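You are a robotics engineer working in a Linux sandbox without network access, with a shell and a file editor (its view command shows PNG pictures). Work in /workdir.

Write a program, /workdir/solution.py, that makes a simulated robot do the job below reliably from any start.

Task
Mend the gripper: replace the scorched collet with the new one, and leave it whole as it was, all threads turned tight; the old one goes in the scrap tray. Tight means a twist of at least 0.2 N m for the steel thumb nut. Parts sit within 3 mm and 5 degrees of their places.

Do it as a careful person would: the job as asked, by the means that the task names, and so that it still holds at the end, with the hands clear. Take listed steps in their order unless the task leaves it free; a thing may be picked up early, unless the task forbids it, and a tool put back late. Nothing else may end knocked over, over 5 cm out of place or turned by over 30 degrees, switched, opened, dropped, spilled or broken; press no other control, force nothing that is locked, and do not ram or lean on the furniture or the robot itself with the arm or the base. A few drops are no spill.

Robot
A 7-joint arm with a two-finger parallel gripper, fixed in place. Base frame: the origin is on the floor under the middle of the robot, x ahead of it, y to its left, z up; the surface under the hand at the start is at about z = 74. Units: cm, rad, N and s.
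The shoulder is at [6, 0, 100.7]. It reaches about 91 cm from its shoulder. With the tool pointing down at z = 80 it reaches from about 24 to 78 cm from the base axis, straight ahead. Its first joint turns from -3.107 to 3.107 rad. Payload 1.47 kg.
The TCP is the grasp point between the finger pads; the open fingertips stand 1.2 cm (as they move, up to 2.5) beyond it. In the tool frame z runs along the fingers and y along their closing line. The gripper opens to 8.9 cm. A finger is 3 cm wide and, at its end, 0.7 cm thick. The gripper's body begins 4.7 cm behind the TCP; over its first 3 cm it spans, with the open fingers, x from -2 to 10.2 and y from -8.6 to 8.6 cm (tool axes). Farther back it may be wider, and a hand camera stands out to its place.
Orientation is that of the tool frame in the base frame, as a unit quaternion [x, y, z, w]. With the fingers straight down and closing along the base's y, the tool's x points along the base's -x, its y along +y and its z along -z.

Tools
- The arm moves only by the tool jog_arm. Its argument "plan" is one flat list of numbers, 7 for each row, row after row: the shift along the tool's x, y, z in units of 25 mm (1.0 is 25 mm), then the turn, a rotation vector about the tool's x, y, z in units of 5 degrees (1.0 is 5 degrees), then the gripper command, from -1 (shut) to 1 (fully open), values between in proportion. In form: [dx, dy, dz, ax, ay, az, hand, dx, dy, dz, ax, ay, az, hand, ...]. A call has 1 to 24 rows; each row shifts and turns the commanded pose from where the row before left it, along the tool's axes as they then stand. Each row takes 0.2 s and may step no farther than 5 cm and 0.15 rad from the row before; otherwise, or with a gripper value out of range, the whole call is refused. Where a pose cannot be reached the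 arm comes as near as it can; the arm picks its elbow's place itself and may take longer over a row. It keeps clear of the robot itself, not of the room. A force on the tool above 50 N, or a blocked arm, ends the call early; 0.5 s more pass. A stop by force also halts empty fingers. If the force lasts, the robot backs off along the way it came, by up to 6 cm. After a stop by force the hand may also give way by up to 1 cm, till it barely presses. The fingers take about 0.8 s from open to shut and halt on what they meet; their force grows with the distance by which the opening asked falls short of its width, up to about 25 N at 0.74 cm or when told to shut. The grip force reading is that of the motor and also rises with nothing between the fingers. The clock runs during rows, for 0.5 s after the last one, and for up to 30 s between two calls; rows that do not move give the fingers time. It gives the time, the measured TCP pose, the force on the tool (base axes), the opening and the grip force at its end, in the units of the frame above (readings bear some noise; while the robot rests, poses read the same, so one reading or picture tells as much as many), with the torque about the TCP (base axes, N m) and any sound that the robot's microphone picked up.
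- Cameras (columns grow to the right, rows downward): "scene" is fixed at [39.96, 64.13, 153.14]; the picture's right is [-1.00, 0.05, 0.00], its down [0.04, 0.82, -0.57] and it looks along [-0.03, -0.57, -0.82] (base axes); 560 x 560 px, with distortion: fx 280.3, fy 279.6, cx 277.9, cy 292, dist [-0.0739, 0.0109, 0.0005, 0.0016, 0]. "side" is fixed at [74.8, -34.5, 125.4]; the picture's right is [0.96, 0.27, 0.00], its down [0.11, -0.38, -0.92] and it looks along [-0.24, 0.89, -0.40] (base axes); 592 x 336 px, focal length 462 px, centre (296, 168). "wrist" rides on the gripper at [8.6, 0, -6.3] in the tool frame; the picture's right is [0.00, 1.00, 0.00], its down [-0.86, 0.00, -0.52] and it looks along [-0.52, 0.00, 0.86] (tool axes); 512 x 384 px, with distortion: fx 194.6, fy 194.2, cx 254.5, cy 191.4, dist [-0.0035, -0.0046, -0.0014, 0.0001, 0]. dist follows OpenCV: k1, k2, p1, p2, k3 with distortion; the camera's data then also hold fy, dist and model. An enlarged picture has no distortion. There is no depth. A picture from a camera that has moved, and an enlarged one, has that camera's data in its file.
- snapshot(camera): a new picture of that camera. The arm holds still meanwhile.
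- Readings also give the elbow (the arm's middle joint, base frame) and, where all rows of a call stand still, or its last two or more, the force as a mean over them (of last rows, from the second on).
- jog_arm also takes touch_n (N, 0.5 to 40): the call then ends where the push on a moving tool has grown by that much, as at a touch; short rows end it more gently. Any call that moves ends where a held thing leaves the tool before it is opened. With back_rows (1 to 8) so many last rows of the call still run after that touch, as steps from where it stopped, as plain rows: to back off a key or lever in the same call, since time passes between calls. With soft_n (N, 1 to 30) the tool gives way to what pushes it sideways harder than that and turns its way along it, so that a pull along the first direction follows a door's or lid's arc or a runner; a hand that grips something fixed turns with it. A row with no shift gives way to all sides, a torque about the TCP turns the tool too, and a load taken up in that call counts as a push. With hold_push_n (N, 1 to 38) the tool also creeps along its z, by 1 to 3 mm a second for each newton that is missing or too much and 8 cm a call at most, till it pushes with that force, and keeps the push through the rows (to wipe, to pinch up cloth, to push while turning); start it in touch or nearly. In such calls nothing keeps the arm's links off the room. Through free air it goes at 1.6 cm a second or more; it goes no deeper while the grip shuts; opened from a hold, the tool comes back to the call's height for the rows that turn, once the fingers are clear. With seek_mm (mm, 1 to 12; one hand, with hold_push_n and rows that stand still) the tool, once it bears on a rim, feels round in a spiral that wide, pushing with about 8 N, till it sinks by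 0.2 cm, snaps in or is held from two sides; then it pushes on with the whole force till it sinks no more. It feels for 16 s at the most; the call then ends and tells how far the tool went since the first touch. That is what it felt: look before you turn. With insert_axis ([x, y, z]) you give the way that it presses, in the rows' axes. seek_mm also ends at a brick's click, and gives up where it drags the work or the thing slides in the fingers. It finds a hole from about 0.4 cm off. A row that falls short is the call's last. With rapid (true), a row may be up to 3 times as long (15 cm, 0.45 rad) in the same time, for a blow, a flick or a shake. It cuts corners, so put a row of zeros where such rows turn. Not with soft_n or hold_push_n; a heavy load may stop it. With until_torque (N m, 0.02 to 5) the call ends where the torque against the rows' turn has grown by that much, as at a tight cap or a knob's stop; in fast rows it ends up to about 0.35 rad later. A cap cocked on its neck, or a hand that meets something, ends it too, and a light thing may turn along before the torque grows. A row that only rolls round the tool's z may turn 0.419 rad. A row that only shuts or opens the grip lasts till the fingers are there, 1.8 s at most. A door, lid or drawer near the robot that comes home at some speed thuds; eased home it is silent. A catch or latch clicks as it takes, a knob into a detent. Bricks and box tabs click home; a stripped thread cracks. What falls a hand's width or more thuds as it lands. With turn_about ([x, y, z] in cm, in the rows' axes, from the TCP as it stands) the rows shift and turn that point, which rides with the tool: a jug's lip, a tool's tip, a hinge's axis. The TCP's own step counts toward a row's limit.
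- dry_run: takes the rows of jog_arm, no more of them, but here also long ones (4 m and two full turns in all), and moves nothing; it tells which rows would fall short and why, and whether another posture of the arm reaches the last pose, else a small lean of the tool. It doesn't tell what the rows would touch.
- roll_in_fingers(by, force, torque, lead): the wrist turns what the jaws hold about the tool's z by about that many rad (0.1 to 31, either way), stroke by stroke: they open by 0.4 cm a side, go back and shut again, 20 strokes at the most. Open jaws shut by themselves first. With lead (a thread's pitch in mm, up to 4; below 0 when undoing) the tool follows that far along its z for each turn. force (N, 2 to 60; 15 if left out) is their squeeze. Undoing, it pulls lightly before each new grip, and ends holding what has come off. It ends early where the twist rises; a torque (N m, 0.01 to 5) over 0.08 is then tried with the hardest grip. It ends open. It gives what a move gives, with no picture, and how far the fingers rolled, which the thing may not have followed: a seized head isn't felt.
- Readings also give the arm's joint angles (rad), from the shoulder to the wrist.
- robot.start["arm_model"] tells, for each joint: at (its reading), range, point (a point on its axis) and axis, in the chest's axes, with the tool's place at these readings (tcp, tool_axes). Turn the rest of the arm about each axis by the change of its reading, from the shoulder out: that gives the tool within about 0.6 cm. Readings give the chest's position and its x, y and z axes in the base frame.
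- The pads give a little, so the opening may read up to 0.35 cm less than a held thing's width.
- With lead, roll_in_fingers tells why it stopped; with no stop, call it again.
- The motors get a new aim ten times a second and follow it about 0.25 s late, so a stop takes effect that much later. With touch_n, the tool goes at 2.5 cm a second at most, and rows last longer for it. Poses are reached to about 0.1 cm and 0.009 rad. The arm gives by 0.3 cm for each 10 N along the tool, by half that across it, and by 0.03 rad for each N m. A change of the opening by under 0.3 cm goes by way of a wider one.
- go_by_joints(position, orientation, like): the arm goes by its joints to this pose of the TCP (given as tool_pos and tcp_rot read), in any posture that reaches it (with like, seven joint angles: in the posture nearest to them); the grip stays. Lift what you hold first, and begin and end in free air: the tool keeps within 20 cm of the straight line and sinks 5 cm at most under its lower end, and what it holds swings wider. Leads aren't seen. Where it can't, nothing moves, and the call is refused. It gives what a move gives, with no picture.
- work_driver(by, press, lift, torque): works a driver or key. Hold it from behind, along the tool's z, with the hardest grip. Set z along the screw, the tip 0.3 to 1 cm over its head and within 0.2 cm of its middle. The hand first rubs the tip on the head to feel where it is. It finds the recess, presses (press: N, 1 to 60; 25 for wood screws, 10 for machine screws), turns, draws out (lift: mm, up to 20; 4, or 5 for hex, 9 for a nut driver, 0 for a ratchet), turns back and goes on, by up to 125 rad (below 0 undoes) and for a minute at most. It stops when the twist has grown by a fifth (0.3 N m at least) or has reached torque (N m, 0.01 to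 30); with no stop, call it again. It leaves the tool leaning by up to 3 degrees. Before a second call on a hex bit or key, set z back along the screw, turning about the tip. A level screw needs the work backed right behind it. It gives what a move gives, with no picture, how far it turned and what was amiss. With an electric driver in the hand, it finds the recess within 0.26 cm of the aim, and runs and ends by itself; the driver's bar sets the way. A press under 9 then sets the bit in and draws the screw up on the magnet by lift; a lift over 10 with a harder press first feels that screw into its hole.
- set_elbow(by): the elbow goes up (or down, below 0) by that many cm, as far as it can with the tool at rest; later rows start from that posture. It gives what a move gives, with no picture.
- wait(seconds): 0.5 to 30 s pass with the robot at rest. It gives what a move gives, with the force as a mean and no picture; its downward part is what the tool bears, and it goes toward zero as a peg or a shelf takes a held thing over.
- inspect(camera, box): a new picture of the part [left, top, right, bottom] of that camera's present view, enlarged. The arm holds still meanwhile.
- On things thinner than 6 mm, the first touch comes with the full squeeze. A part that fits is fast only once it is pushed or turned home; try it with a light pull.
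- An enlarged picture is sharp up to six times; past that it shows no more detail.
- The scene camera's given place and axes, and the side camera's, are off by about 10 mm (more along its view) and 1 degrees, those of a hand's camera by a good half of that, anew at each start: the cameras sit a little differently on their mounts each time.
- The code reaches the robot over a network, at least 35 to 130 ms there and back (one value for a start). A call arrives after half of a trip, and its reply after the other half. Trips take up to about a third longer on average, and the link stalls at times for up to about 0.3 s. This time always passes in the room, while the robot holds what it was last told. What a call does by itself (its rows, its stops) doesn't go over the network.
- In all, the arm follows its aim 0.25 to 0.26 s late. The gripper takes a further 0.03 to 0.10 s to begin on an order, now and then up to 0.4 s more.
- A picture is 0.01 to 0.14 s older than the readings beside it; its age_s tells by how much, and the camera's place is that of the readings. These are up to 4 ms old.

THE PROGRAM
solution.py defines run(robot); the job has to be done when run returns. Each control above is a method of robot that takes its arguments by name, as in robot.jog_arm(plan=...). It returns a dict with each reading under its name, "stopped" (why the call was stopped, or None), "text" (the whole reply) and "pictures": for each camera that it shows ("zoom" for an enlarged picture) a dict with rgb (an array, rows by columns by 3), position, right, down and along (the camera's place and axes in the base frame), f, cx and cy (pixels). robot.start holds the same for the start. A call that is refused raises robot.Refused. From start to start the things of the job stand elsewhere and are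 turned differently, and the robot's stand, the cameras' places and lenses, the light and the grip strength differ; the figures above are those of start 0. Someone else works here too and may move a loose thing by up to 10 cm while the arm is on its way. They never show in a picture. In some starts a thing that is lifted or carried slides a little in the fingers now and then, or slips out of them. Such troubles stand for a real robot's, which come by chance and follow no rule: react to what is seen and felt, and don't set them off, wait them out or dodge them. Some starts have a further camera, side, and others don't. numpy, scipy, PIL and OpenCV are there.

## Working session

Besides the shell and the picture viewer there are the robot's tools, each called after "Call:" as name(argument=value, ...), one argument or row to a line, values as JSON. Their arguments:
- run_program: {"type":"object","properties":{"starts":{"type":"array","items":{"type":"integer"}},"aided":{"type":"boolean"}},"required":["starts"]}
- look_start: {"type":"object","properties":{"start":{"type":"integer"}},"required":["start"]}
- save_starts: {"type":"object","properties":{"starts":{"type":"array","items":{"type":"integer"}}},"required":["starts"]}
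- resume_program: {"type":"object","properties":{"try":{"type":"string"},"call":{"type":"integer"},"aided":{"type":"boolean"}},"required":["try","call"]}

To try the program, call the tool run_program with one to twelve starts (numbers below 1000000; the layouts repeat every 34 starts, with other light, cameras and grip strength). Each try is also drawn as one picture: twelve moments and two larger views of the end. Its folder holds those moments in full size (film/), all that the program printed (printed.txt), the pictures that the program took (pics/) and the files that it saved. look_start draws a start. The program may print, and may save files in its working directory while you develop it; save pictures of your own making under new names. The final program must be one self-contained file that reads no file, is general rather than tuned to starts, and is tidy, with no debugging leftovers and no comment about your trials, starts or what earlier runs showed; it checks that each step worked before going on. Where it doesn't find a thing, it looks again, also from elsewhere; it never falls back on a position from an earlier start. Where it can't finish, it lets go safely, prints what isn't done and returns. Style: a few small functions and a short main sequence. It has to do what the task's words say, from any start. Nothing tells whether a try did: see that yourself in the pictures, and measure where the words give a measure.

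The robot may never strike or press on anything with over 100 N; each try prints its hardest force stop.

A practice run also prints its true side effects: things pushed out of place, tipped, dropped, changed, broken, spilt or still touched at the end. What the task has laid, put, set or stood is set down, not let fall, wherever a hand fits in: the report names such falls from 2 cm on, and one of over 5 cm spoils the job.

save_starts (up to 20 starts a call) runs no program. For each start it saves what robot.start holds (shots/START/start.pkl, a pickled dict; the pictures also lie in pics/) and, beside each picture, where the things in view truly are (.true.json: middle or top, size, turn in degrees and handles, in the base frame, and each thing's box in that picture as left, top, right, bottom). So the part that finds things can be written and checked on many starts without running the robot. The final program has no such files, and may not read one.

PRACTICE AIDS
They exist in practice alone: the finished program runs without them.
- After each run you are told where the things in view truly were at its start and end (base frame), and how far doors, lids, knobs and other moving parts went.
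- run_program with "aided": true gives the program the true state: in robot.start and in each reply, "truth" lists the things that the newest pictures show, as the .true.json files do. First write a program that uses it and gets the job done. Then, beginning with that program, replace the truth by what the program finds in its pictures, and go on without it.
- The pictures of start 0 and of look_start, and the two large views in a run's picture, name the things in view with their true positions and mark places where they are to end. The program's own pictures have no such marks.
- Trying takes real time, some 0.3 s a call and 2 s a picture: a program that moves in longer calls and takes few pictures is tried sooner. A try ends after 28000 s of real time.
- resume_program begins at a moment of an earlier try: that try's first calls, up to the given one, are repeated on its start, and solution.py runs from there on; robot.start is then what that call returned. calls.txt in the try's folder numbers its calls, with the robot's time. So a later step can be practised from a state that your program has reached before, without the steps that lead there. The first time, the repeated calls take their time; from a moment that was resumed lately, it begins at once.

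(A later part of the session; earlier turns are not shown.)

```bash
cd /workdir; grep -v '^     \.' runs/016_start2/log.txt | sed -n '/^CHANGE/,$p' | grep -v "^     fit\|shot\|candidates" | cut -c1-200; sed -n '/RUN_DOWN/,$p' runs/016_start2/log.txt | grep -v "^     fit\|shot\|candidates" | cut -c1-170 | tail -110
```

```text
CHANGE_COLLET 485.7
CARRY 485.7 scorched collet scrap
 TAKE 485.7 scorched collet
   settle [62.72 29.93 88.19][-45.  -0.  -0.] 0.08 -> off [ 0.04 -0.03  0.06] (0.0s)
   feel 83.59046162544287 0.3 -> True z 83.52 (0.0s)
   feel 89.31470040094567 0.4 -> True z 89.49 (0.0s)
 SCRAP 503.7
  HAUL 503.7 [41.28 48.05 78.37][53.7  0.   0. ]
  recognise scrap tray [41.28 48.05 76.97][-30.8   0.    0. ] 0.5 0.2 -> [41.48 48.37 76.94][-30.6   0.    0. ] ERR [ 0.18  0.27 -0.06] yaw -31.0 tilt 0 (0.1s)
 SET_DOWN 511.1 [41.28 48.05 78.37][53.7  0.   0. ]
  HAUL 511.1 [41.28 48.05 78.37][53.7  0.   0. ]
   feel 78.87338048273782 0.5 -> True z 78.83 (0.0s)
   feel 76.57338048273782 0.12 -> False z 78.11 (0.0s)
 RELEASE 519.9 [41.26 48.34 78.37][53.7  0.   0. ]
CARRY 522.9 new collet seat
 TAKE 522.9 new collet
 FIND 522.9 new collet
  recognise new collet [81.74 22.78 78.01][-45.   0.   0.] -> [81.71 22.82 78.  ][-45.   0.   0.] ERR [0.01 0.02 0.  ] yaw -35.0 tilt 0 (0.0s)
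  best_grasp new collet -> [80.67 22.5  78.19][ 16.8 -25.8  -0. ] polar [ 0.29 77.99 78.19  0.   -0.45 -0.  ] reach 4.4 (0.2s)
   settle [80.67 22.5  82.79][ 16.8 -25.8  -0. ] 0.08 -> off [-0.01  0.05 -0.04] (0.0s)
   feel 78.19331863992673 0.3 -> True z 78.31 (0.0s)
  recognise new collet [81.71 22.82 78.  ][-45.   0.   0.] 0.5 0.2 -> [81.74 22.8  78.  ][-45.   0.   0.] ERR [0.04 0.   0.  ] yaw -35.0 tilt 0 (0.0s)
   feel 82.89824572670878 0.4 -> True z 82.95 (0.0s)
 SET_DOWN 542.8 [46.31 22.3  78.01][29.  0.  0.]
  HAUL 542.8 [46.31 22.3  78.01][29.  0.  0.]
   feel 79.09775208103588 0.5 -> True z 79.36 (0.0s)
   feel 76.79775208103588 0.12 -> False z 78.29 (0.0s)
 RELEASE 559.2 [46.45 22.13 78.01][29.  0.  0.]
 TAKE 562.6 new collet
 FIND 562.6 new collet
  recognise new collet [46.45 22.13 78.01][29.  0.  0.] -> [46.46 22.08 78.  ][29.  0.  0.] ERR [ 0.06 -0.02  0.  ] yaw -22.0 tilt 0 (0.0s)
  best_grasp new collet -> [46.46 22.08 77.79][28.6  0.  -0. ] polar [ 0.5  46.09 77.79  0.    0.   -0.  ] reach 26.4 (0.2s)
   settle [46.46 22.08 82.39][28.6  0.  -0. ] 0.08 -> off [0.04 0.05 0.06] (0.0s)
   feel 77.78623690163111 0.3 -> True z 77.83 (0.0s)
  recognise new collet [46.46 22.08 78.  ][29.  0.  0.] 0.5 0.2 -> [46.47 22.12 77.99][29.  0.  0.] ERR [ 0.07  0.02 -0.01] yaw -22.0 tilt 0 (0.0s)
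   feel 82.46976740271377 0.4 -> True z 82.40 (0.0s)
 SEAT 578.5
  HAUL 578.5 [62.72 29.93 83.81][-45.  -0.  -0.]
  measure new collet [62.79 30.08 89.61][-45.1  -0.3  -0. ] -> moved [-0.02 -0.   -0.  ][ 0.  0. -0.] ERR [-0.02 -0.01  0.01] yaw -96.0 tilt 0 (0.4s)
   settle [62.69 29.96 85.47][-45.  -0.   0.] -> off [-0.05  0.06 -0.12] (0.0s)
   feel 83.26738269925674 -> True z 83.66 (0.0s)
 RELEASE 595.1 [62.72 29.93 83.81][-45.  -0.  -0.]
PUT_TOGETHER 597.9
CARRY 597.9 keeper plate seat
 TAKE 597.9 keeper plate
 FIND 597.9 keeper plate
  recognise keeper plate [67.54 -5.97 74.81][-45.   0.   0.] -> [67.54 -6.   74.8 ][-45.2   0.    0. ] ERR [ 0.04  0.   -0.  ] yaw -45.0 tilt 0 (0.2s)
  best_grasp keeper plate -> [67.54 -6.   76.39][-45.2   0.   -0. ] polar [-0.1  61.83 76.39 -0.69  0.   -0.  ] reach 10.7 (0.0s)
   settle [67.54 -6.   77.79][-45.2   0.   -0. ] 0.08 -> off [ 0.02 -0.03  0.09] (0.0s)
   feel 76.3876327433862 0.3 -> True z 76.47 (0.0s)
  recognise keeper plate [67.54 -6.   74.8 ][-45.2   0.    0. ] 0.5 0.2 -> [67.48 -5.93 74.79][-45.3   0.    0. ] ERR [-0.02  0.07 -0.01] yaw -45.0 tilt 0 (0.2s)
   feel 81.16619889963646 0.4 -> True z 81.15 (0.0s)
 SEAT 615.0
  HAUL 615.0 [63.99 28.65 81.01][-45.  -0.  -0.]
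  measure keeper plate [64.   28.84 87.49][-45.2   0.    0.1] -> moved [-0.02  0.    0.  ][-0.1  0.1 -0. ] ERR [-0.01  0.06 -0.01] yaw -45.0 tilt 0 (1.4s)
   settle [64.02 28.62 87.91][-45.   -0.1   0. ] -> off [-0.02 -0.03 -0.03] (0.0s)
   feel 82.30759028070278 -> True z 82.67 (0.0s)
 RELEASE 636.9 [63.99 28.65 81.01][-45.  -0.  -0.]
CARRY 640.3 spacer seat
 TAKE 640.3 spacer
 FIND 640.3 spacer
  recognise spacer [39.89 34.49 76.01][45.9  0.   0. ] -> [39.88 34.44 76.01][45.9  0.   0. ] ERR [-0.02 -0.06  0.01] yaw -134.0 tilt 0 (0.0s)
  best_grasp spacer -> [39.88 34.44 76.81][45.5  0.  -0. ] polar [ 0.79 48.31 76.81  0.    0.   -0.  ] reach 24.2 (0.2s)
   settle [39.88 34.44 79.41][45.5  0.  -0. ] 0.08 -> off [ 0.04 -0.   -0.01] (0.0s)
   feel 76.8080803067359 0.3 -> True z 76.80 (0.0s)
  recognise spacer [39.88 34.44 76.01][45.9  0.   0. ] 0.5 0.2 -> [39.88 34.48 76.01][45.9  0.   0. ] ERR [-0.02 -0.02  0.01] yaw -134.0 tilt 0 (0.0s)
   feel 81.41451595576022 0.4 -> True z 81.26 (0.0s)
 SEAT 660.6
  HAUL 660.6 [57.77 34.88 83.01][135.   0.   0.]
  measure spacer [57.73 35.13 88.88][134.8  -0.   -0. ] -> moved [-0.02 -0.    0.  ][-0.  0. -0.] ERR [ 0.04  0.02 -0.02] yaw -45.0 tilt 0 (0.3s)
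   settle [57.88 34.77 88.21][135.  -0.   0.] -> off [-0.05  0.03 -0.  ] (0.0s)
   feel 83.41274318679224 -> False z 83.80 (0.0s)
 RELEASE 681.4 [57.77 34.88 83.01][135.   0.   0.]
CARRY 684.0 spacer seat
 TAKE 684.0 spacer
 FIND 684.0 spacer
  recognise spacer [54.95 12.74 76.01][14.5  0.   0. ] -> [54.99 12.72 76.01][14.5  0.   0. ] ERR [-0.01  0.02  0.01] yaw 14.0 tilt 0 (0.0s)
  best_grasp spacer -> [54.99 12.72 76.81][14.6  0.  -0. ] polar [ 0.25 50.62 76.81  0.    0.   -0.  ] reach 21.9 (0.2s)
   settle [54.99 12.72 79.41][14.6  0.  -0. ] 0.08 -> off [ 0.01 -0.01 -0.02] (0.0s)
   feel 76.80793183754723 0.3 -> True z 76.76 (0.0s)
  recognise spacer [54.99 12.72 76.01][14.5  0.   0. ] 0.5 0.2 -> [54.99 12.75 76.  ][14.5  0.   0. ] ERR [-0.01  0.05  0.  ] yaw 14.0 tilt 0 (0.0s)
   feel 81.37313563068827 0.4 -> True z 81.33 (0.0s)
 SEAT 701.9
  HAUL 701.9 [70.21 22.43 83.01][-45.  -0.  -0.]
  measure spacer [70.17 22.37 88.9 ][-45.3  -0.1   0.3] -> moved [-0. -0.  0.][-0.  0. -0.] ERR [-0.03 -0.03  0.  ] yaw -46.0 tilt 0 (0.3s)
   settle [70.28 22.37 88.17][-45.  -0.   0.] -> off [ 0.08 -0.04 -0.02] (0.0s)
   feel 83.37142977822421 -> False z 83.80 (0.0s)
 RELEASE 722.1 [70.21 22.43 83.01][-45.  -0.  -0.]
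CARRY 724.8 stripper plate seat
 TAKE 724.8 stripper plate
 FIND 724.8 stripper plate
  recognise stripper plate [31.07 29.93 74.81][135.   0.   0.] -> [31.07 29.85 74.79][134.9   0.    0. ] ERR [-0.03 -0.05 -0.01] yaw -45.0 tilt 0 (0.2s)
  best_grasp stripper plate -> [31.07 29.85 76.38][134.9   0.   -0. ] polar [ 0.87 38.97 76.38  1.48  0.   -0.  ] reach 33.5 (0.0s)
   settle [31.07 29.85 77.78][134.9   0.   -0. ] 0.08 -> off [ 0.03 -0.07 -0.04] (0.0s)
   feel 76.37769392617442 0.3 -> True z 76.45 (0.0s)
  recognise stripper plate [31.07 29.85 74.79][134.9   0.    0. ] 0.5 0.2 -> [31.11 29.82 74.75][134.8   0.    0. ] ERR [ 0.01 -0.08 -0.05] yaw -45.0 tilt 0 (0.2s)
   feel 81.08356435920413 0.4 -> True z 81.08 (0.0s)
 SEAT 746.7
  HAUL 746.7 [63.99 28.65 83.81][135.   0.   0.]
  measure stripper plate [64.17 28.69 87.84][135.1  -0.1   0.1] -> moved [0.01 0.02 0.  ][-0.1  0.   0. ] ERR [-0.05 -0.02 -0.06] yaw -45.0 tilt 0 (1.2s)
   settle [64.04 28.63 87.87][135.  -0.  -0.] -> off [ 0.03 -0.06  0.01] (0.0s)
   feel 85.06986636889245 -> True z 85.40 (0.0s)
 RELEASE 765.0 [63.99 28.65 83.81][135.   0.   0.]
CARRY 767.9 thumb nut seat
 TAKE 767.9 thumb nut
 FIND 767.9 thumb nut
  recognise thumb nut [46.74 14.14 75.46][19.2  0.   0. ] -> [46.67 13.92 75.45][19.2  0.   0. ] ERR [-0.03 -0.08  0.03] yaw -158.0 tilt 0 (0.0s)
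  best_grasp thumb nut -> [46.67 13.92 76.64][18.9  0.  -0. ] polar [ 0.33 42.99 76.64  0.    0.   -0.  ] reach 29.5 (0.1s)
   settle [46.67 13.92 78.69][18.9  0.  -0. ] 0.08 -> off [ 0.05 -0.04  0.04] (0.0s)
   feel 76.63531664622018 0.3 -> True z 76.70 (0.0s)
  recognise thumb nut [46.67 13.92 75.45][19.2  0.   0. ] 0.5 0.2 -> [46.6  13.97 75.46][19.2  0.   0. ] ERR [-0.1  -0.03  0.03] yaw -158.0 tilt 0 (0.0s)
   feel 81.30132940723517 0.4 -> True z 81.31 (0.0s)
 SEAT 785.5
  HAUL 785.5 [57.77 34.88 85.86][171.5   0.    0. ]
  measure thumb nut [57.58 34.87 88.6 ][171.6   0.    0. ] -> moved [-0.01  0.01  0.  ][ 0.  0. -0.] ERR [ 0.09 -0.04 -0.03] yaw -5.0 tilt 0 (0.3s)
   settle [57.67 34.9  88.1 ][171.5  -0.    0. ] -> off [ 0.03 -0.02  0.01] (0.0s)
   feel 86.6988182921006 -> True z 87.07 (0.0s)
 RUN_DOWN 805.5
 RELEASE 853.6 [57.77 34.88 85.26][-103.5    0.     0. ]
CARRY 855.8 thumb nut seat
 TAKE 855.8 thumb nut
 FIND 855.8 thumb nut
  recognise thumb nut [51.87  5.17 75.46][6.6 0.  0. ] -> [51.9   5.15 75.45][6.6 0.  0. ] ERR [ 0.   -0.05  0.03] yaw -166.0 tilt 0 (0.0s)
  best_grasp thumb nut -> [51.9   5.15 76.64][ 6.4  0.  -0. ] polar [ 0.11 46.19 76.64  0.    0.   -0.  ] reach 26.3 (0.2s)
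   settle [51.9   5.15 78.69][ 6.4  0.  -0. ] 0.08 -> off [-0.    0.06 -0.01] (0.0s)
   feel 76.63525910324859 0.3 -> True z 76.72 (0.0s)
  recognise thumb nut [51.9   5.15 75.45][6.6 0.  0. ] 0.5 0.2 -> [51.81  5.19 75.45][6.6 0.  0. ] ERR [-0.09 -0.01  0.03] yaw -166.0 tilt 0 (0.0s)
   feel 81.35442335641893 0.4 -> True z 81.34 (0.0s)
 SEAT 874.1
  HAUL 874.1 [70.21 22.43 85.86][156.8   0.    0. ]
  measure thumb nut [70.24 22.44 88.16][156.9   0.2   0.3] -> moved [-0.02  0.01  0.  ][-0. -0. -0.] ERR [ 0.05  0.02 -0.07] yaw -15.0 tilt 1 (0.4s)
   settle [70.2  22.44 88.15][156.8   0.    0. ] -> off [-0.07  0.02  0.04] (0.0s)
   feel 86.74610881255133 -> True z 87.09 (0.0s)
 RUN_DOWN 891.9
 RELEASE 952.7 [70.21 22.43 85.26][-118.3    0.     0. ]
TIGHTEN_NUTS 954.9
TIGHTEN 954.9 thumb nut 0.2
   settle [57.77 34.88 88.44][171.5   0.   -0. ] -> off [ 0.02  0.   -0.01] (0.0s)
   feel 86.48649461158105 -> True z 86.53 (0.0s)
TIGHTEN RAISED Trouble("a thumb nut doesn't get tight")
TIGHTEN_NUTS RAISED Trouble("a thumb nut doesn't get tight")
WITHDRAW 1030.7
     . 844.6 [57.69 34.9  86.3 ][171.4   0.1   0.1] F [1.7, -1.5, 3.3] Tz -0.02 w 2.62 28.2 q3 0.609 q7 -2.15 ez 120.03 
     . 846.8 [57.77 34.95 86.28][83.4  0.2 -0.2] F [1.6, 0.0, 2.0] Tz -0.09 w 2.62 27.9 q3 0.33 q7 -0.726 ez 121.07 {'stopped': 'stopped in row 6: the torque grew by the 
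     . 848.0 [57.75 34.96 86.31][83.7  0.2 -0.2] F [-0.7, -0.4, -0.7] Tz 0.0 w 4.11 0.1 q3 0.332 q7 -0.731 ez 121.07 
     . 850.4 [57.77 34.99 86.19][-103.6   -0.1    0.3] F [0.2, 0.1, -0.8] Tz 0.02 w 4.11 0.0 q3 -0.257 q7 2.306 ez 120.94 
     . 851.8 [57.8  35.02 86.31][-103.     0.     0.3] F [1.1, -0.1, 3.2] Tz -0.07 w 2.66 27.7 q3 -0.253 q7 2.297 ez 120.94 
     . 853.6 [57.67 34.79 86.34][34.6 -0.  -0.3] F [-2.3, -2.3, 1.5] Tz -0.02 w 2.66 27.8 q3 0.183 q7 0.066 ez 121.43 
 RELEASE 853.6 [57.77 34.88 85.26][-103.5    0.     0. ]
     . 854.8 [57.71 34.9  86.33][34.6 -0.  -0.3] F [-0.2, 0.9, 0.1] Tz 0.03 w 4.1 0.1 q3 0.182 q7 0.066 ez 121.7 
     . 855.8 [57.69 34.97 90.04][34.6 -0.  -0.3] F [-0.8, 0.1, -0.9] Tz -0.03 w 4.1 0.1 q3 0.187 q7 0.061 ez 121.96 
CARRY 855.8 thumb nut seat
 TAKE 855.8 thumb nut
 FIND 855.8 thumb nut
     . 859.4 [44.06  4.04 90.61][  6.2 -31.   -0.1] F [0.1, -0.2, -0.8] Tz 0.01 w 4.1 0.1 q3 0.002 q7 -0.01 ez 129.14 
  recognise thumb nut [51.87  5.17 75.46][6.6 0.  0. ] -> [51.9   5.15 75.45][6.6 0.  0. ] ERR [ 0.   -0.05  0.03] yaw -166.0 tilt 0 (0.0s)
  best_grasp thumb nut -> [51.9   5.15 76.64][ 6.4  0.  -0. ] polar [ 0.11 46.19 76.64  0.    0.   -0.  ] reach 26.3 (0.2s)
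     . 860.7 [44.07  4.05 90.61][  6.2 -31.   -0.1] F [0.1, -0.7, -0.1] Tz -0.01 w 4.1 0.0 q3 0.002 q7 -0.01 ez 129.14 
     . 862.5 [51.7   5.35 90.33][ 6.7 -0.1  0.2] F [-0.3, 0.0, 0.4] Tz 0.02 w 4.1 0.1 q3 0.014 q7 -0.003 ez 129.55 
     . 864.1 [51.89  4.89 78.48][ 6.1  0.2 -0.3] F [-0.1, 0.2, 0.5] Tz 0.02 w 4.1 0.0 q3 0.009 q7 0.01 ez 127.44 
     . 865.1 [51.89  5.3  78.68][ 6.8 -0.4  0.2] F [-0.4, 0.0, -0.3] Tz -0.01 w 4.1 0.2 q3 0.017 q7 -0.003 ez 127.75 
     . 866.1 [51.94  5.08 78.78][6.1 0.2 0.2] F [0.5, 0.4, 1.1] Tz 0.03 w 4.1 0.0 q3 0.014 q7 0.002 ez 127.65 
     . 867.1 [51.9   5.21 78.68][ 6.7  0.1 -0.3] F [1.0, 0.4, 0.3] Tz -0.02 w 4.1 0.1 q3 0.012 q7 0.01 ez 127.29 
   settle [51.9   5.15 78.69][ 6.4  0.  -0. ] 0.08 -> off [-0.    0.06 -0.01] (0.0s)
     . 869.3 [51.78  5.31 76.72][ 6.7  0.1 -0.3] F [0.0, 0.2, 0.0] Tz 0.03 w 4.1 0.1 q3 0.012 q7 0.014 ez 127.06 
   feel 76.63525910324859 0.3 -> True z 76.72 (0.0s)
  recognise thumb nut [51.9   5.15 75.45][6.6 0.  0. ] 0.5 0.2 -> [51.81  5.19 75.45][6.6 0.  0. ] ERR [-0.09 -0.01  0.03] yaw -166.0 tilt 0 (0.0s)
     . 870.9 [51.79  5.32 76.74][ 6.7  0.1 -0.3] F [0.3, 0.6, 0.5] Tz -0.02 w 2.69 28.2 q3 0.012 q7 0.014 ez 126.84 
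     . 874.1 [51.77  5.42 81.34][ 6.7  0.1 -0.3] F [0.9, -0.4, -0.4] Tz -0.01 w 2.69 28.3 q3 0.016 q7 0.014 ez 128.28 
   feel 81.35442335641893 0.4 -> True z 81.34 (0.0s)
 SEAT 874.1
  HAUL 874.1 [70.21 22.43 85.86][156.8   0.    0. ]
     . 874.9 [51.75  5.32 82.17][ 6.7  0.1 -0.3] F [-0.3, 0.8, -1.2] Tz -0.02 w 2.69 28.1 q3 0.016 q7 0.01 ez 128.47 
     . 880.1 [63.2  15.35 82.2 ][156.5   0.2  -0.2] F [-0.7, 0.5, -0.3] Tz 0.0 w 2.69 27.8 q3 0.436 q7 -2.272 ez 122.0 
     . 881.3 [63.26 15.56 89.74][156.3   0.1  -0.2] F [-0.6, 0.1, -0.3] Tz -0.02 w 2.69 28.2 q3 0.473 q7 -2.304 ez 123.73 
     . 882.9 [70.24 22.45 89.45][156.9   0.2   0.3] F [0.8, -0.2, -0.8] Tz -0.01 w 2.69 27.7 q3 0.424 q7 -2.257 ez 115.59 
  measure thumb nut [70.24 22.44 88.16][156.9   0.2   0.3] -> moved [-0.02  0.01  0.  ][-0. -0. -0.] ERR [ 0.05  0.02 -0.07] yaw -15.0 tilt 1 (0.4s)
     . 884.4 [70.19 22.31 88.33][156.9  -0.2  -0.2] F [1.1, 0.4, -0.4] Tz -0.02 w 2.69 27.4 q3 0.428 q7 -2.257 ez 115.54 
     . 885.5 [70.24 22.43 88.08][156.9  -0.2  -0.2] F [0.5, -0.5, -1.3] Tz 0.01 w 2.69 27.9 q3 0.426 q7 -2.255 ez 115.24 
     . 886.5 [70.22 22.45 88.17][156.3   0.2   0.3] F [0.0, 0.1, -0.1] Tz 0.0 w 2.69 28.0 q3 0.421 q7 -2.244 ez 115.41 
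     . 887.5 [70.23 22.42 88.13][156.9  -0.2  -0.2] F [0.1, 0.0, -0.2] Tz 0.0 w 2.69 28.2 q3 0.426 q7 -2.255 ez 115.47 
     . 888.5 [70.21 22.48 88.13][156.9   0.2   0.3] F [0.1, 1.0, -1.3] Tz 0.01 w 2.69 27.6 q3 0.422 q7 -2.251 ez 115.39 
     . 889.5 [70.13 22.46 88.19][156.5  -0.2  -0.2] F [-0.2, 0.0, 0.2] Tz -0.03 w 2.69 27.8 q3 0.426 q7 -2.246 ez 115.73 
   settle [70.2  22.44 88.15][156.8   0.    0. ] -> off [-0.07  0.02  0.04] (0.0s)
     . 891.9 [70.22 22.38 87.09][156.3   0.3  -0.3] F [2.9, -0.4, 2.6] Tz 0.0 w 2.65 28.5 q3 0.422 q7 -2.239 ez 115.79 
   feel 86.74610881255133 -> True z 87.09 (0.0s)
 RUN_DOWN 891.9
     . 895.5 [70.19 22.37 87.01][-118.5    0.4    0.1] F [0.6, 1.0, 4.9] Tz 0.01 w 2.62 27.6 q3 -0.387 q7 2.262 ez 115.47 
     . 897.1 [70.19 22.37 87.01][-118.6    0.3    0.2] F [0.0, 0.4, 0.3] Tz -0.01 w 4.11 0.1 q3 -0.387 q7 2.262 ez 115.47 
     . 900.4 [70.03 22.46 86.55][156.8   0.   -0.4] F [-0.6, -0.8, -0.1] Tz 0.02 w 4.11 0.1 q3 0.45 q7 -2.236 ez 115.18 
     . 901.8 [70.08 22.48 86.57][156.8   0.1  -0.2] F [2.1, 1.1, 0.8] Tz 0.02 w 2.65 27.5 q3 0.45 q7 -2.236 ez 115.18 
     . 905.4 [70.17 22.35 86.48][-118.2    0.1    0.2] F [0.0, -2.3, 2.7] Tz -0.07 w 2.6 27.6 q3 -0.37 q7 2.264 ez 115.5 
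     . 906.6 [70.17 22.45 86.39][-118.2    0.1    0.2] F [-1.2, 0.3, -0.8] Tz 0.0 w 4.11 0.0 q3 -0.368 q7 2.265 ez 115.5 
     . 909.6 [70.18 22.44 86.38][156.9   0.   -0.4] F [0.7, 0.3, 0.9] Tz 0.0 w 4.11 0.1 q3 0.466 q7 -2.234 ez 115.47 
     . 911.0 [70.18 22.43 86.51][156.7   0.2  -0.4] F [1.7, -0.4, 1.5] Tz 0.03 w 2.64 27.5 q3 0.464 q7 -2.232 ez 115.2 
     . 914.7 [70.23 22.42 86.4 ][-118.5    0.1    0.2] F [3.3, -1.0, 2.1] Tz 0.01 w 2.64 27.8 q3 -0.36 q7 2.274 ez 115.44 
     . 915.9 [70.1  22.51 86.29][-118.2    0.     0.2] F [-0.3, 1.0, 0.0] Tz -0.02 w 4.14 0.1 q3 -0.358 q7 2.267 ez 115.45 
     . 919.1 [70.13 22.44 86.27][157.3   0.2  -0.3] F [-0.1, 0.5, -0.2] Tz -0.02 w 4.14 0.0 q3 0.475 q7 -2.234 ez 115.09 
     . 920.5 [70.12 22.45 86.32][157.2   0.2  -0.2] F [0.0, -0.1, 0.4] Tz 0.04 w 2.7 28.1 q3 0.473 q7 -2.232 ez 115.09 
     . 925.7 [70.24 22.44 86.28][-117.7    0.3   -0.1] F [-0.1, 0.9, 2.6] Tz 0.11 w 2.63 27.7 q3 -0.347 q7 2.262 ez 115.46 
     . 926.9 [70.25 22.42 86.21][-117.9    0.3   -0.2] F [0.2, -0.1, 1.5] Tz -0.03 w 4.11 0.1 q3 -0.347 q7 2.262 ez 115.46 
     . 929.9 [70.16 22.38 86.21][156.9   0.1  -0.2] F [-0.1, -0.1, 0.2] Tz 0.02 w 4.11 0.1 q3 0.45 q7 -2.239 ez 115.26 
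     . 931.3 [70.19 22.4  86.31][156.8   0.1  -0.2] F [2.3, 0.2, 1.9] Tz 0.04 w 2.65 27.9 q3 0.45 q7 -2.238 ez 115.26 
     . 936.5 [70.22 22.44 86.3 ][-118.5    0.2    0.1] F [2.0, 0.0, 2.9] Tz 0.03 w 2.6 27.5 q3 -0.37 q7 2.267 ez 115.42 
     . 938.2 [70.22 22.44 86.29][-118.6    0.2    0.1] F [0.6, 0.0, 0.2] Tz -0.01 w 4.14 0.0 q3 -0.37 q7 2.269 ez 115.42 
     . 941.5 [70.08 22.4  86.17][157.4   0.1  -0.2] F [0.2, 0.9, 4.9] Tz -0.07 w 4.14 0.3 q3 0.469 q7 -2.239 ez 114.98 
     . 943.1 [70.13 22.44 86.31][157.3   0.1  -0.2] F [0.3, 1.9, 5.4] Tz -0.03 w 2.64 28.6 q3 0.469 q7 -2.238 ez 115.24 
     . 945.6 [70.23 22.44 86.31][84.9 -0.2 -0.1] F [1.0, -0.3, 1.2] Tz 0.01 w 2.64 28.1 q3 0.253 q7 -1.056 ez 116.05 {'stopped': 'stopped in row 5: the torque grew by the
     . 946.8 [70.22 22.45 86.29][84.9 -0.2 -0.1] F [-0.7, -0.1, -0.2] Tz -0.02 w 4.14 0.0 q3 0.253 q7 -1.056 ez 116.05 
     . 949.4 [70.22 22.46 86.29][-118.3    0.4   -0.2] F [0.1, 0.1, -0.2] Tz -0.02 w 4.14 0.0 q3 -0.354 q7 2.267 ez 115.47 
     . 950.8 [70.24 22.44 86.31][-118.2    0.5   -0.1] F [0.9, -0.1, 1.4] Tz -0.01 w 2.67 27.6 q3 -0.354 q7 2.265 ez 115.52 
     . 952.7 [70.18 22.4  86.34][19.6 -0.2 -0. ] F [-3.6, -0.8, 2.8] Tz -0.04 w 2.67 27.8 q3 0.065 q7 0.019 ez 116.05 
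 RELEASE 952.7 [70.21 22.43 85.26][-118.3    0.     0. ]
     . 953.9 [70.24 22.53 86.24][19.1 -0.2 -0. ] F [-0.2, -0.9, 1.2] Tz -0.04 w 4.04 0.1 q3 0.063 q7 0.028 ez 115.86 
     . 954.9 [70.21 22.45 90.05][19.1 -0.1 -0. ] F [-0.3, -0.9, -0.3] Tz 0.0 w 4.04 0.0 q3 0.065 q7 0.024 ez 116.24 
TIGHTEN_NUTS 954.9
TIGHTEN 954.9 thumb nut 0.2
     . 960.3 [57.75 34.86 90.1 ][171.1  -0.1  -0.1] F [-0.4, -0.4, -0.3] Tz 0.02 w 4.04 0.0 q3 0.585 q7 -2.183 ez 121.28 
     . 961.3 [57.79 34.93 88.61][171.6  -0.1  -0.1] F [0.2, 0.0, -0.6] Tz 0.02 w 4.04 0.0 q3 0.578 q7 -2.185 ez 121.11 
     . 962.3 [57.78 34.92 88.41][171.6  -0.1  -0.1] F [0.7, -0.6, -0.3] Tz 0.04 w 4.04 0.0 q3 0.578 q7 -2.183 ez 120.64 
     . 963.3 [57.83 34.85 88.55][171.5   0.4   0.1] F [-0.1, 0.0, -0.5] Tz -0.01 w 4.04 0.1 q3 0.576 q7 -2.18 ez 121.07 
     . 964.2 [57.74 34.86 88.41][171.5  -0.1   0.2] F [-0.9, -0.4, 0.0] Tz -0.01 w 4.04 0.1 q3 0.576 q7 -2.182 ez 120.93 
     . 965.2 [57.74 34.87 88.41][171.5   0.2  -0.2] F [-0.5, 0.0, -1.0] Tz 0.0 w 4.04 0.1 q3 0.578 q7 -2.182 ez 121.0 
     . 966.2 [57.74 34.87 88.4 ][171.5   0.1  -0.2] F [-0.4, 0.2, 0.2] Tz 0.01 w 4.04 0.1 q3 0.578 q7 -2.182 ez 121.0 
     . 967.2 [57.79 34.88 88.43][171.5  -0.3   0. ] F [-0.3, -0.4, -0.3] Tz 0.0 w 4.04 0.1 q3 0.578 q7 -2.185 ez 120.3 
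   settle [57.77 34.88 88.44][171.5   0.   -0. ] -> off [ 0.02  0.   -0.01] (0.0s)
     . 970.0 [57.83 34.95 86.53][171.5  -0.3   0. ] F [0.1, 0.2, -0.6] Tz -0.02 w 4.04 0.1 q3 0.569 q7 -2.176 ez 120.12 
   feel 86.48649461158105 -> True z 86.53 (0.0s)
     . 971.5 [57.78 34.87 86.54][171.5  -0.2   0.4] F [-2.2, -1.8, 0.0] Tz 0.0 w 2.67 27.4 q3 0.565 q7 -2.173 ez 120.4 
     . 976.5 [57.8  34.87 86.5 ][33.6  0.4  0.2] F [-3.5, -1.2, 3.1] Tz 0.04 w 2.67 28.0 q3 0.138 q7 0.058 ez 121.17 
     . 981.5 [57.77 34.83 86.44][-103.9   -0.4   -0.3] F [-0.1, 0.1, -0.2] Tz -0.02 w 2.67 28.4 q3 -0.288 q7 2.292 ez 121.05 
     . 982.6 [57.77 34.83 86.44][-103.9   -0.4   -0.3] F [0.7, -1.1, 0.5] Tz -0.01 w 4.11 0.0 q3 -0.288 q7 2.292 ez 121.05 
     . 986.0 [57.85 34.93 86.49][171.9  -0.3   0.4] F [-0.2, -0.5, -0.2] Tz -0.02 w 4.11 0.1 q3 0.585 q7 -2.173 ez 120.22 
     . 987.2 [57.84 34.86 86.45][171.7  -0.3   0.5] F [-0.8, -2.0, 0.4] Tz 0.01 w 2.67 28.0 q3 0.583 q7 -2.173 ez 120.22 
     . 992.2 [57.74 34.83 86.4 ][34.3  0.5  0.2] F [-4.0, -5.2, 0.0] Tz 0.04 w 2.67 28.2 q3 0.155 q7 0.052 ez 121.29 
     . 998.0 [57.8  34.91 86.35][-103.5   -0.3   -0.4] F [0.8, 2.0, -2.4] Tz -0.02 w 2.67 28.7 q3 -0.311 q7 2.276 ez 121.13 
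     . 999.9 [57.83 34.88 86.39][-103.5   -0.3   -0.4] F [-0.1, 0.0, -0.2] Tz -0.01 w 4.08 0.0 q3 -0.311 q7 2.276 ez 121.08 
     . 1002.9 [57.84 34.84 86.38][171.7  -0.1   0.1] F [0.5, -0.4, 0.1] Tz 0.01 w 4.08 0.1 q3 0.565 q7 -2.178 ez 120.08 
     . 1004.3 [57.84 34.84 86.39][171.9  -0.1   0. ] F [0.9, 1.3, 0.2] Tz 0.01 w 2.63 27.9 q3 0.565 q7 -2.18 ez 120.08 
     . 1009.3 [57.71 34.83 86.35][34.2  0.1 -0.1] F [-0.5, -0.2, -0.2] Tz 0.0 w 2.63 27.9 q3 0.138 q7 0.049 ez 121.61 
     . 1014.3 [57.8  34.91 86.35][-103.3   -0.2   -0.5] F [-4.4, 1.3, -0.1] Tz 0.01 w 2.63 28.3 q3 -0.284 q7 2.281 ez 120.98 
     . 1015.9 [57.8  34.92 86.35][-103.4   -0.2   -0.5] F [-0.7, 0.7, -0.6] Tz 0.0 w 4.14 0.1 q3 -0.286 q7 2.283 ez 120.98 
     . 1019.0 [57.82 34.84 86.42][171.4  -0.3   0.3] F [0.2, -0.9, -0.2] Tz -0.01 w 4.14 0.0 q3 0.585 q7 -2.166 ez 120.37 
     . 1020.3 [57.75 34.87 86.35][171.3  -0.2   0.4] F [0.2, 0.0, 0.0] Tz 0.01 w 2.6 27.9 q3 0.583 q7 -2.162 ez 120.37 
     . 1025.3 [57.77 34.87 86.31][33.8  0.4  0.2] F [-2.7, -1.3, 0.6] Tz 0.09 w 2.6 28.0 q3 0.155 q7 0.059 ez 121.01 
     . 1030.7 [57.75 34.86 86.3 ][-103.8   -0.2    0. ] F [-0.1, 0.8, -3.1] Tz 0.02 w 2.6 28.2 q3 -0.274 q7 2.297 ez 121.11 
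TIGHTEN RAISED Trouble("a thumb nut doesn't get tight")
TIGHTEN_NUTS RAISED Trouble("a thumb nut doesn't get tight")
WITHDRAW 1030.7
     . 1032.1 [57.78 34.84 86.52][-103.8   -0.2    0. ] F [0.1, -0.2, 0.0] Tz -0.02 w 4.01 0.1 q3 -0.274 q7 2.299 ez 121.48 
     . 1033.5 [57.97 34.75 93.82][-103.8   -0.2    0. ] F [0.6, 0.1, 0.1] Tz -0.02 w 4.01 0.2 q3 -0.284 q7 2.311 ez 122.49 
     . 1038.5 [ 43.42  24.93 104.09][33.8  0.3  0.3] F [-0.6, -0.2, -0.1] Tz 0.01 w 4.01 0.0 q3 -0.08 q7 0.002 ez 130.31 
```

```bash
cd /workdir && grep -v '^     \.' runs/016_start9/log.txt | sed -n '/^TAKE_APART/,$p' | grep -v "^     fit\|candidates" | cut -c1-200 | head -190
```

```text
TAKE_APART 107.7
CARRY 107.7 thumb nut park
 TAKE 107.7 thumb nut
   settle [70.23 22.41 88.51][-118.3    0.    -0. ] 0.08 -> off [ 0.   -0.06 -0.  ] (0.0s)
   feel 86.46262245099282 0.3 -> True z 86.50 (0.0s)
 UNSCREW 124.2
   feel 89.62792344832191 0.4 -> True z 89.65 (0.0s)
 SET_DOWN 209.7 [39.24 35.68 75.48][47.  0.  0.]
  HAUL 209.7 [39.24 35.68 75.48][47.  0.  0.]
   feel 77.51986483550539 0.5 -> True z 77.54 (0.0s)
   feel 75.21986483550539 0.12 -> False z 77.19 (0.0s)
 RELEASE 223.8 [39.25 35.69 75.48][47.  0.  0.]
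CARRY 226.9 thumb nut park
 TAKE 226.9 thumb nut
   settle [57.77 34.85 88.51][-103.6    0.    -0. ] 0.08 -> off [-0.04 -0.03  0.06] (0.0s)
   feel 86.46262245099282 0.3 -> True z 86.52 (0.0s)
 UNSCREW 239.7
   FEEL RAISED Missed('the fingers are empty')
 TAKE RAISED Missed('the fingers are empty')
RECOVER 324.7 thumb nut
   feel 90.0 0.5 -> True z 90.00 (0.0s)
   shot 18 [152, 59, 362, 216]
  recognise thumb nut [57.77 34.85 85.28][-103.6    0.     0. ] 0.2 0.25 -> None truth [([60.0, 31.6, 84.6], 115.0, 180), ([39.2, 35.7, 74.7], -147.0, 0)] (0.0s)
  at_home thumb nut 0.25 -> False (0.1s)
 TAKE 332.4 thumb nut
 FIND 332.4 thumb nut
   shot 19 [142, 49, 370, 221]
  recognise thumb nut [57.87 34.73 86.58][-103.6    0.     0. ] -> None truth [([60.0, 31.6, 84.6], 115.0, 180), ([39.2, 35.7, 74.7], -147.0, 0)] (0.0s)
   shot 20 [0, 0, 512, 384]
  sightings thumb nut [57.87 34.73 86.58][-103.6    0.     0. ] 14  -> ['[59.91 31.67 85.28][-103.6    0.     0. ]'] (0.5s)
   shot 21 [150, 62, 358, 218]
  recognise thumb nut [59.91 31.67 85.28][-103.6    0.     0. ] -> [59.99 31.58 85.28][-103.6    0.     0. ] ERR [-0.01 -0.02 -0.04] yaw 115.0 tilt 180 (0.0s)
  best_grasp thumb nut -> [59.99 31.58 86.46][30.3  0.  -0. ] polar [ 0.53 62.55 86.46  0.    0.   -0.  ] reach 9.0 (0.1s)
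   settle [59.99 31.58 88.51][30.3  0.  -0. ] 0.08 -> off [ 0.06 -0.02 -0.05] (0.0s)
   feel 86.46354786124971 0.3 -> True z 86.43 (0.0s)
   shot 22 [191, 199, 324, 299]
  recognise thumb nut [59.99 31.58 85.28][-103.6    0.     0. ] 0.5 0.2 -> None truth [([60.0, 31.6, 84.6], 115.0, 180), ([39.2, 35.7, 74.7], -147.0, 0)] (0.0s)
 TAKE RAISED Missed('the thumb nut is no longer there')
RECOVER 344.4 thumb nut
   feel 90.0 0.5 -> True z 90.19 (0.0s)
 TAKE 347.9 thumb nut
 FIND 347.9 thumb nut
   shot 23 [151, 60, 362, 219]
  recognise thumb nut [59.99 31.58 85.28][-103.6    0.     0. ] -> [59.96 31.56 85.28][-103.6    0.     0. ] ERR [-0.04 -0.04 -0.04] yaw 115.0 tilt 180 (0.0s)
  best_grasp thumb nut -> [59.96 31.56 86.46][30.3  0.  -0. ] polar [ 0.53 62.52 86.46  0.    0.   -0.  ] reach 9.0 (0.2s)
   settle [59.96 31.56 88.51][30.3  0.  -0. ] 0.08 -> off [ 0.01  0.04 -0.  ] (0.0s)
   feel 86.46289865147293 0.3 -> True z 86.42 (0.0s)
   shot 24 [190, 200, 324, 300]
  recognise thumb nut [59.96 31.56 85.28][-103.6    0.     0. ] 0.5 0.2 -> [60.38 31.82 85.28][-103.6    0.     0. ] ERR [ 0.38  0.22 -0.05] yaw 115.0 tilt 180 (0.0s)
   feel 89.42055007210426 0.4 -> True z 89.36 (0.0s)
 SET_DOWN 361.0 [49.87 10.94 75.48][14.  0.  0.]
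  HAUL 361.0 [49.87 10.94 75.48][14.  0.  0.]
   feel 77.45689274174458 0.5 -> True z 77.57 (0.0s)
   feel 75.15689274174458 0.12 -> False z 76.63 (0.0s)
 RELEASE 373.5 [49.83 10.81 75.48][14.  0.  0.]
CARRY 376.8 stripper plate park
 TAKE 376.8 stripper plate
   settle [64.   28.63 86.82][-45.   0.  -0.] 0.08 -> off [ 0.    0.02 -0.03] (0.0s)
   feel 85.42055024727615 0.3 -> True z 85.42 (0.0s)
   feel 89.39423450543688 0.4 -> True z 89.31 (0.0s)
 SET_DOWN 388.6 [34.3  26.49 74.83][-45.  -0.  -0.]
  HAUL 388.6 [34.3  26.49 74.83][-45.  -0.  -0.]
   feel 77.23958896665128 0.5 -> True z 77.24 (0.0s)
   feel 74.93958896665129 0.12 -> False z 76.44 (0.0s)
 RELEASE 401.9 [34.32 26.61 74.83][-45.   0.   0.]
CARRY 405.1 spacer park
 TAKE 405.1 spacer
   settle [70.23 22.41 86.43][-45.   0.  -0.] 0.08 -> off [ 0.06 -0.02 -0.07] (0.0s)
   feel 83.83115615965485 0.3 -> True z 83.81 (0.0s)
   feel 89.73308614375183 0.4 -> True z 89.71 (0.0s)
 SET_DOWN 419.4 [52.    2.46 76.03][3.1 0.  0. ]
  HAUL 419.4 [52.    2.46 76.03][3.1 0.  0. ]
   feel 77.63039439075509 0.5 -> True z 77.60 (0.0s)
   feel 75.33039439075509 0.12 -> False z 76.80 (0.0s)
 RELEASE 432.6 [52.08  2.26 76.03][3.1 0.  0. ]
CARRY 436.0 spacer park
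 TAKE 436.0 spacer
   settle [57.77 34.85 86.43][135.   0.   0.] 0.08 -> off [-0.05 -0.02  0.03] (0.0s)
   feel 83.83115615965485 0.3 -> True z 83.87 (0.0s)
   feel 89.81524692862055 0.4 -> True z 89.82 (0.0s)
 SET_DOWN 451.6 [27.92 42.74 76.03][62.8  0.   0. ]
  HAUL 451.6 [27.92 42.74 76.03][62.8  0.   0. ]
   feel 77.71053570567445 0.5 -> True z 77.60 (0.0s)
   feel 75.41053570567445 0.12 -> False z 76.91 (0.0s)
 RELEASE 464.9 [27.88 42.63 76.03][62.8  0.   0. ]
CARRY 468.0 keeper plate park
 TAKE 468.0 keeper plate
   settle [64.   28.63 84.02][-45.   0.  -0.] 0.08 -> off [-0.06 -0.01 -0.03] (0.0s)
   feel 82.62055024727616 0.3 -> True z 82.45 (0.0s)
   feel 89.22192351858457 0.4 -> True z 89.32 (0.0s)
 SET_DOWN 482.8 [67.56 -6.02 74.83][-45.  -0.  -0.]
  HAUL 482.8 [67.56 -6.02 74.83][-45.  -0.  -0.]
   feel 77.0599249560392 0.5 -> True z 76.94 (0.0s)
   feel 74.7599249560392 0.12 -> False z 76.32 (0.0s)
 RELEASE 496.4 [67.57 -6.07 74.83][-45.   0.   0.]
CHANGE_COLLET 499.7
CARRY 499.7 scorched collet scrap
 TAKE 499.7 scorched collet
   settle [62.72 29.9  88.22][-45.   0.  -0.] 0.08 -> off [-0.02 -0.07  0.01] (0.0s)
   feel 83.61658946485464 0.3 -> True z 83.47 (0.0s)
   feel 89.28527987012073 0.4 -> True z 89.33 (0.0s)
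 SCRAP 515.0
  HAUL 515.0 [43.35 47.95 78.4 ][52.1  0.   0. ]
   shot 25 [138, 94, 372, 270]
  recognise scrap tray [43.35 47.95 77.  ][-12.2   0.    0. ] 0.5 0.2 -> [43.42 48.22 76.96][-12.   0.   0.] truth [] (0.1s)
 SET_DOWN 522.3 [43.35 47.95 78.4 ][52.1  0.   0. ]
  HAUL 522.3 [43.35 47.95 78.4 ][52.1  0.   0. ]
   feel 78.84941527827772 0.5 -> True z 78.90 (0.0s)
   feel 76.54941527827772 0.12 -> False z 78.07 (0.0s)
 RELEASE 531.0 [43.23 48.1  78.4 ][52.1  0.   0. ]
CARRY 534.1 new collet seat
 TAKE 534.1 new collet
 FIND 534.1 new collet
   shot 26 [185, 99, 329, 207]
  recognise new collet [68.95 39.14 78.03][-45.   0.   0.] -> [68.94 39.14 78.03][-45.   0.   0.] truth [] (0.0s)
  best_grasp new collet -> [68.21 39.03 78.15][  9.  -17.2  -0. ] polar [ 0.56 73.44 78.15 -0.4  -0.3  -0.  ] reach 5.4 (0.2s)
   settle [68.21 39.03 82.75][  9.  -17.2  -0. ] 0.08 -> off [-0.02 -0.03  0.05] (0.0s)
   feel 78.14738149183741 0.3 -> True z 77.89 (0.0s)
   shot 27 [180, 196, 330, 308]
  recognise new collet [68.94 39.14 78.03][-45.   0.   0.] 0.5 0.2 -> [68.93 39.14 78.03][-45.   0.   0.] truth [] (0.0s)
   feel 82.49414964006614 0.4 -> True z 82.65 (0.0s)
 SET_DOWN 551.4 [58.36  8.83 78.03][9.6 0.  0. ]
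  HAUL 551.4 [58.36  8.83 78.03][9.6 0.  0. ]
   feel 78.68761117567671 0.5 -> True z 78.66 (0.0s)
   feel 76.38761117567671 0.12 -> False z 77.91 (0.0s)
 RELEASE 566.2 [58.14  8.9  78.03][9.6 0.  0. ]
 TAKE 569.7 new collet
 FIND 569.7 new collet
   shot 28 [184, 102, 327, 209]
  recognise new collet [58.14  8.9  78.03][9.6 0.  0. ] -> [58.04  8.89 78.03][9.6 0.  0. ] truth [] (0.0s)
  best_grasp new collet -> [58.04  8.89 77.82][ 9.7  0.  -0. ] polar [ 0.17 52.79 77.82  0.    0.   -0.  ] reach 19.7 (0.2s)
   settle [58.04  8.89 82.42][ 9.7  0.  -0. ] 0.08 -> off [ 0.   -0.04  0.05] (0.0s)
   feel 77.81505222710595 0.3 -> True z 77.80 (0.0s)
   shot 29 [182, 212, 330, 323]
  recognise new collet [58.04  8.89 78.03][9.6 0.  0. ] 0.5 0.2 -> [58.05  8.88 78.02][9.6 0.  0. ] truth [] (0.0s)
   feel 82.42987760348983 0.4 -> True z 82.24 (0.0s)
 SEAT 586.3
  HAUL 586.3 [62.72 29.9  83.83][-45.  -0.  -0.]
   shot 30 [183, 212, 331, 323]
  measure new collet [62.59 29.93 89.75][-44.8  -0.3   0.2] -> moved [-0.01 -0.02  0.  ][-0.  0.  0.] truth [] (0.3s)
   settle [62.62 30.03 85.42][-45.  -0.  -0.] -> off [-0.03  0.07 -0.02] (0.0s)
   feel 83.2232275997588 -> False z 83.64 (0.0s)
 RELEASE 603.5 [62.72 29.9  83.83][-45.  -0.  -0.]
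PUT_TOGETHER 606.2
CARRY 606.2 keeper plate seat
 TAKE 606.2 keeper plate
 FIND 606.2 keeper plate
   shot 31 [103, 46, 405, 273]
  recognise keeper plate [67.57 -6.07 74.83][-45.   0.   0.] -> [67.52 -6.03 74.83][-44.9   0.    0. ] truth [] (0.3s)
  best_grasp keeper plate -> [67.52 -6.03 76.42][-44.9   0.   -0. ] polar [-0.1  61.81 76.42 -0.69  0.   -0.  ] reach 10.7 (0.0s)
   settle [67.52 -6.03 77.82][-44.9   0.   -0. ] 0.08 -> off [-0.06  0.01  0.06] (0.0s)
   feel 76.4179190152951 0.3 -> True z 76.38 (0.0s)
   shot 32 [0, 0, 512, 384]
  recognise keeper plate [67.52 -6.03 74.83][-44.9   0.    0. ] 0.5 0.2 -> [67.51 -6.06 74.83][-45.   0.   0.] truth [] (0.2s)
   feel 81.04801998191526 0.4 -> True z 81.04 (0.0s)
 SEAT 623.8
  HAUL 623.8 [64.   28.63 81.03][-45.  -0.  -0.]
   shot 33 [0, 0, 512, 384]
  measure keeper plate [63.85 28.58 87.73][-45.    0.1  -0. ] -> moved [-0.02 -0.    0.  ][-0.  0.  0.] truth [] (1.7s)
   settle [64.   28.63 87.82][-44.9  -0.   -0. ] -> off [-0.01 -0.02 -0.04] (0.0s)
   feel 82.21615233888625 -> False z 82.62 (0.0s)
 RELEASE 644.3 [64.   28.63 81.03][-45.  -0.  -0.]
CARRY 646.8 spacer seat
 TAKE 646.8 spacer
 FIND 646.8 spacer
   shot 34 [196, 112, 317, 203]
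  recognise spacer [27.88 42.63 76.03][62.8  0.   0. ] -> None truth [] (0.0s)
   shot 35 [81, 28, 429, 289]
  sightings spacer [27.88 42.63 76.03][62.8  0.   0. ] 14  -> ['[27.88 42.63 76.03][62.8  0.   0. ]'] (0.5s)
   shot 36 [194, 113, 315, 203]
  recognise spacer [27.88 42.63 76.03][62.8  0.   0. ] -> None truth [] (0.0s)
   shot 37 [94, 40, 418, 283]
  sightings spacer [22.98 38.5  74.03][-45.  -0.  -0.] 16 -> ['[27.85 42.67 76.03][-45.  -0.  -0.]'] (0.1s)
   shot 38 [95, 40, 416, 281]
  sightings spacer [34.28 49.82 74.03][-45.  -0.  -0.] 16 -> ['[27.85 42.67 76.03][-45.  -0.  -0.]'] (0.1s)
   shot 39 [93, 42, 418, 286]
  sightings spacer [35.72 25.78 74.03][-45.  -0.  -0.] 16 -> [] (0.1s)
   shot 40 [93, 40, 416, 282]
  sightings spacer [47.02 37.1  74.03][-45.  -0.  -0.] 16 -> ['[29.34 41.9  76.03][-45.  -0.  -0.]'] (0.1s)
   shot 41 [197, 114, 317, 204]
  recognise spacer [29.34 41.9  76.03][-45.  -0.  -0.] -> None truth [] (0.0s)
   shot 42 [92, 39, 414, 281]
  sightings spacer [45.59 61.14 74.03][-45.  -0.  -0.] 16 -> [] (0.1s)
   shot 43 [93, 40, 418, 284]
  sightings spacer [58.33 48.43 74.03][-45.  -0.  -0.] 16 -> [] (0.1s)
   shot 44 [95, 37, 419, 280]
  sightings spacer [48.45 13.06 74.03][-45.  -0.  -0.] 16 -> [] (0.1s)
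   shot 45 [92, 39, 415, 282]
  sightings spacer [59.76 24.38 74.03][-45.  -0.  -0.] 16 -> [] (0.1s)
   shot 46 [94, 38, 417, 281]
```

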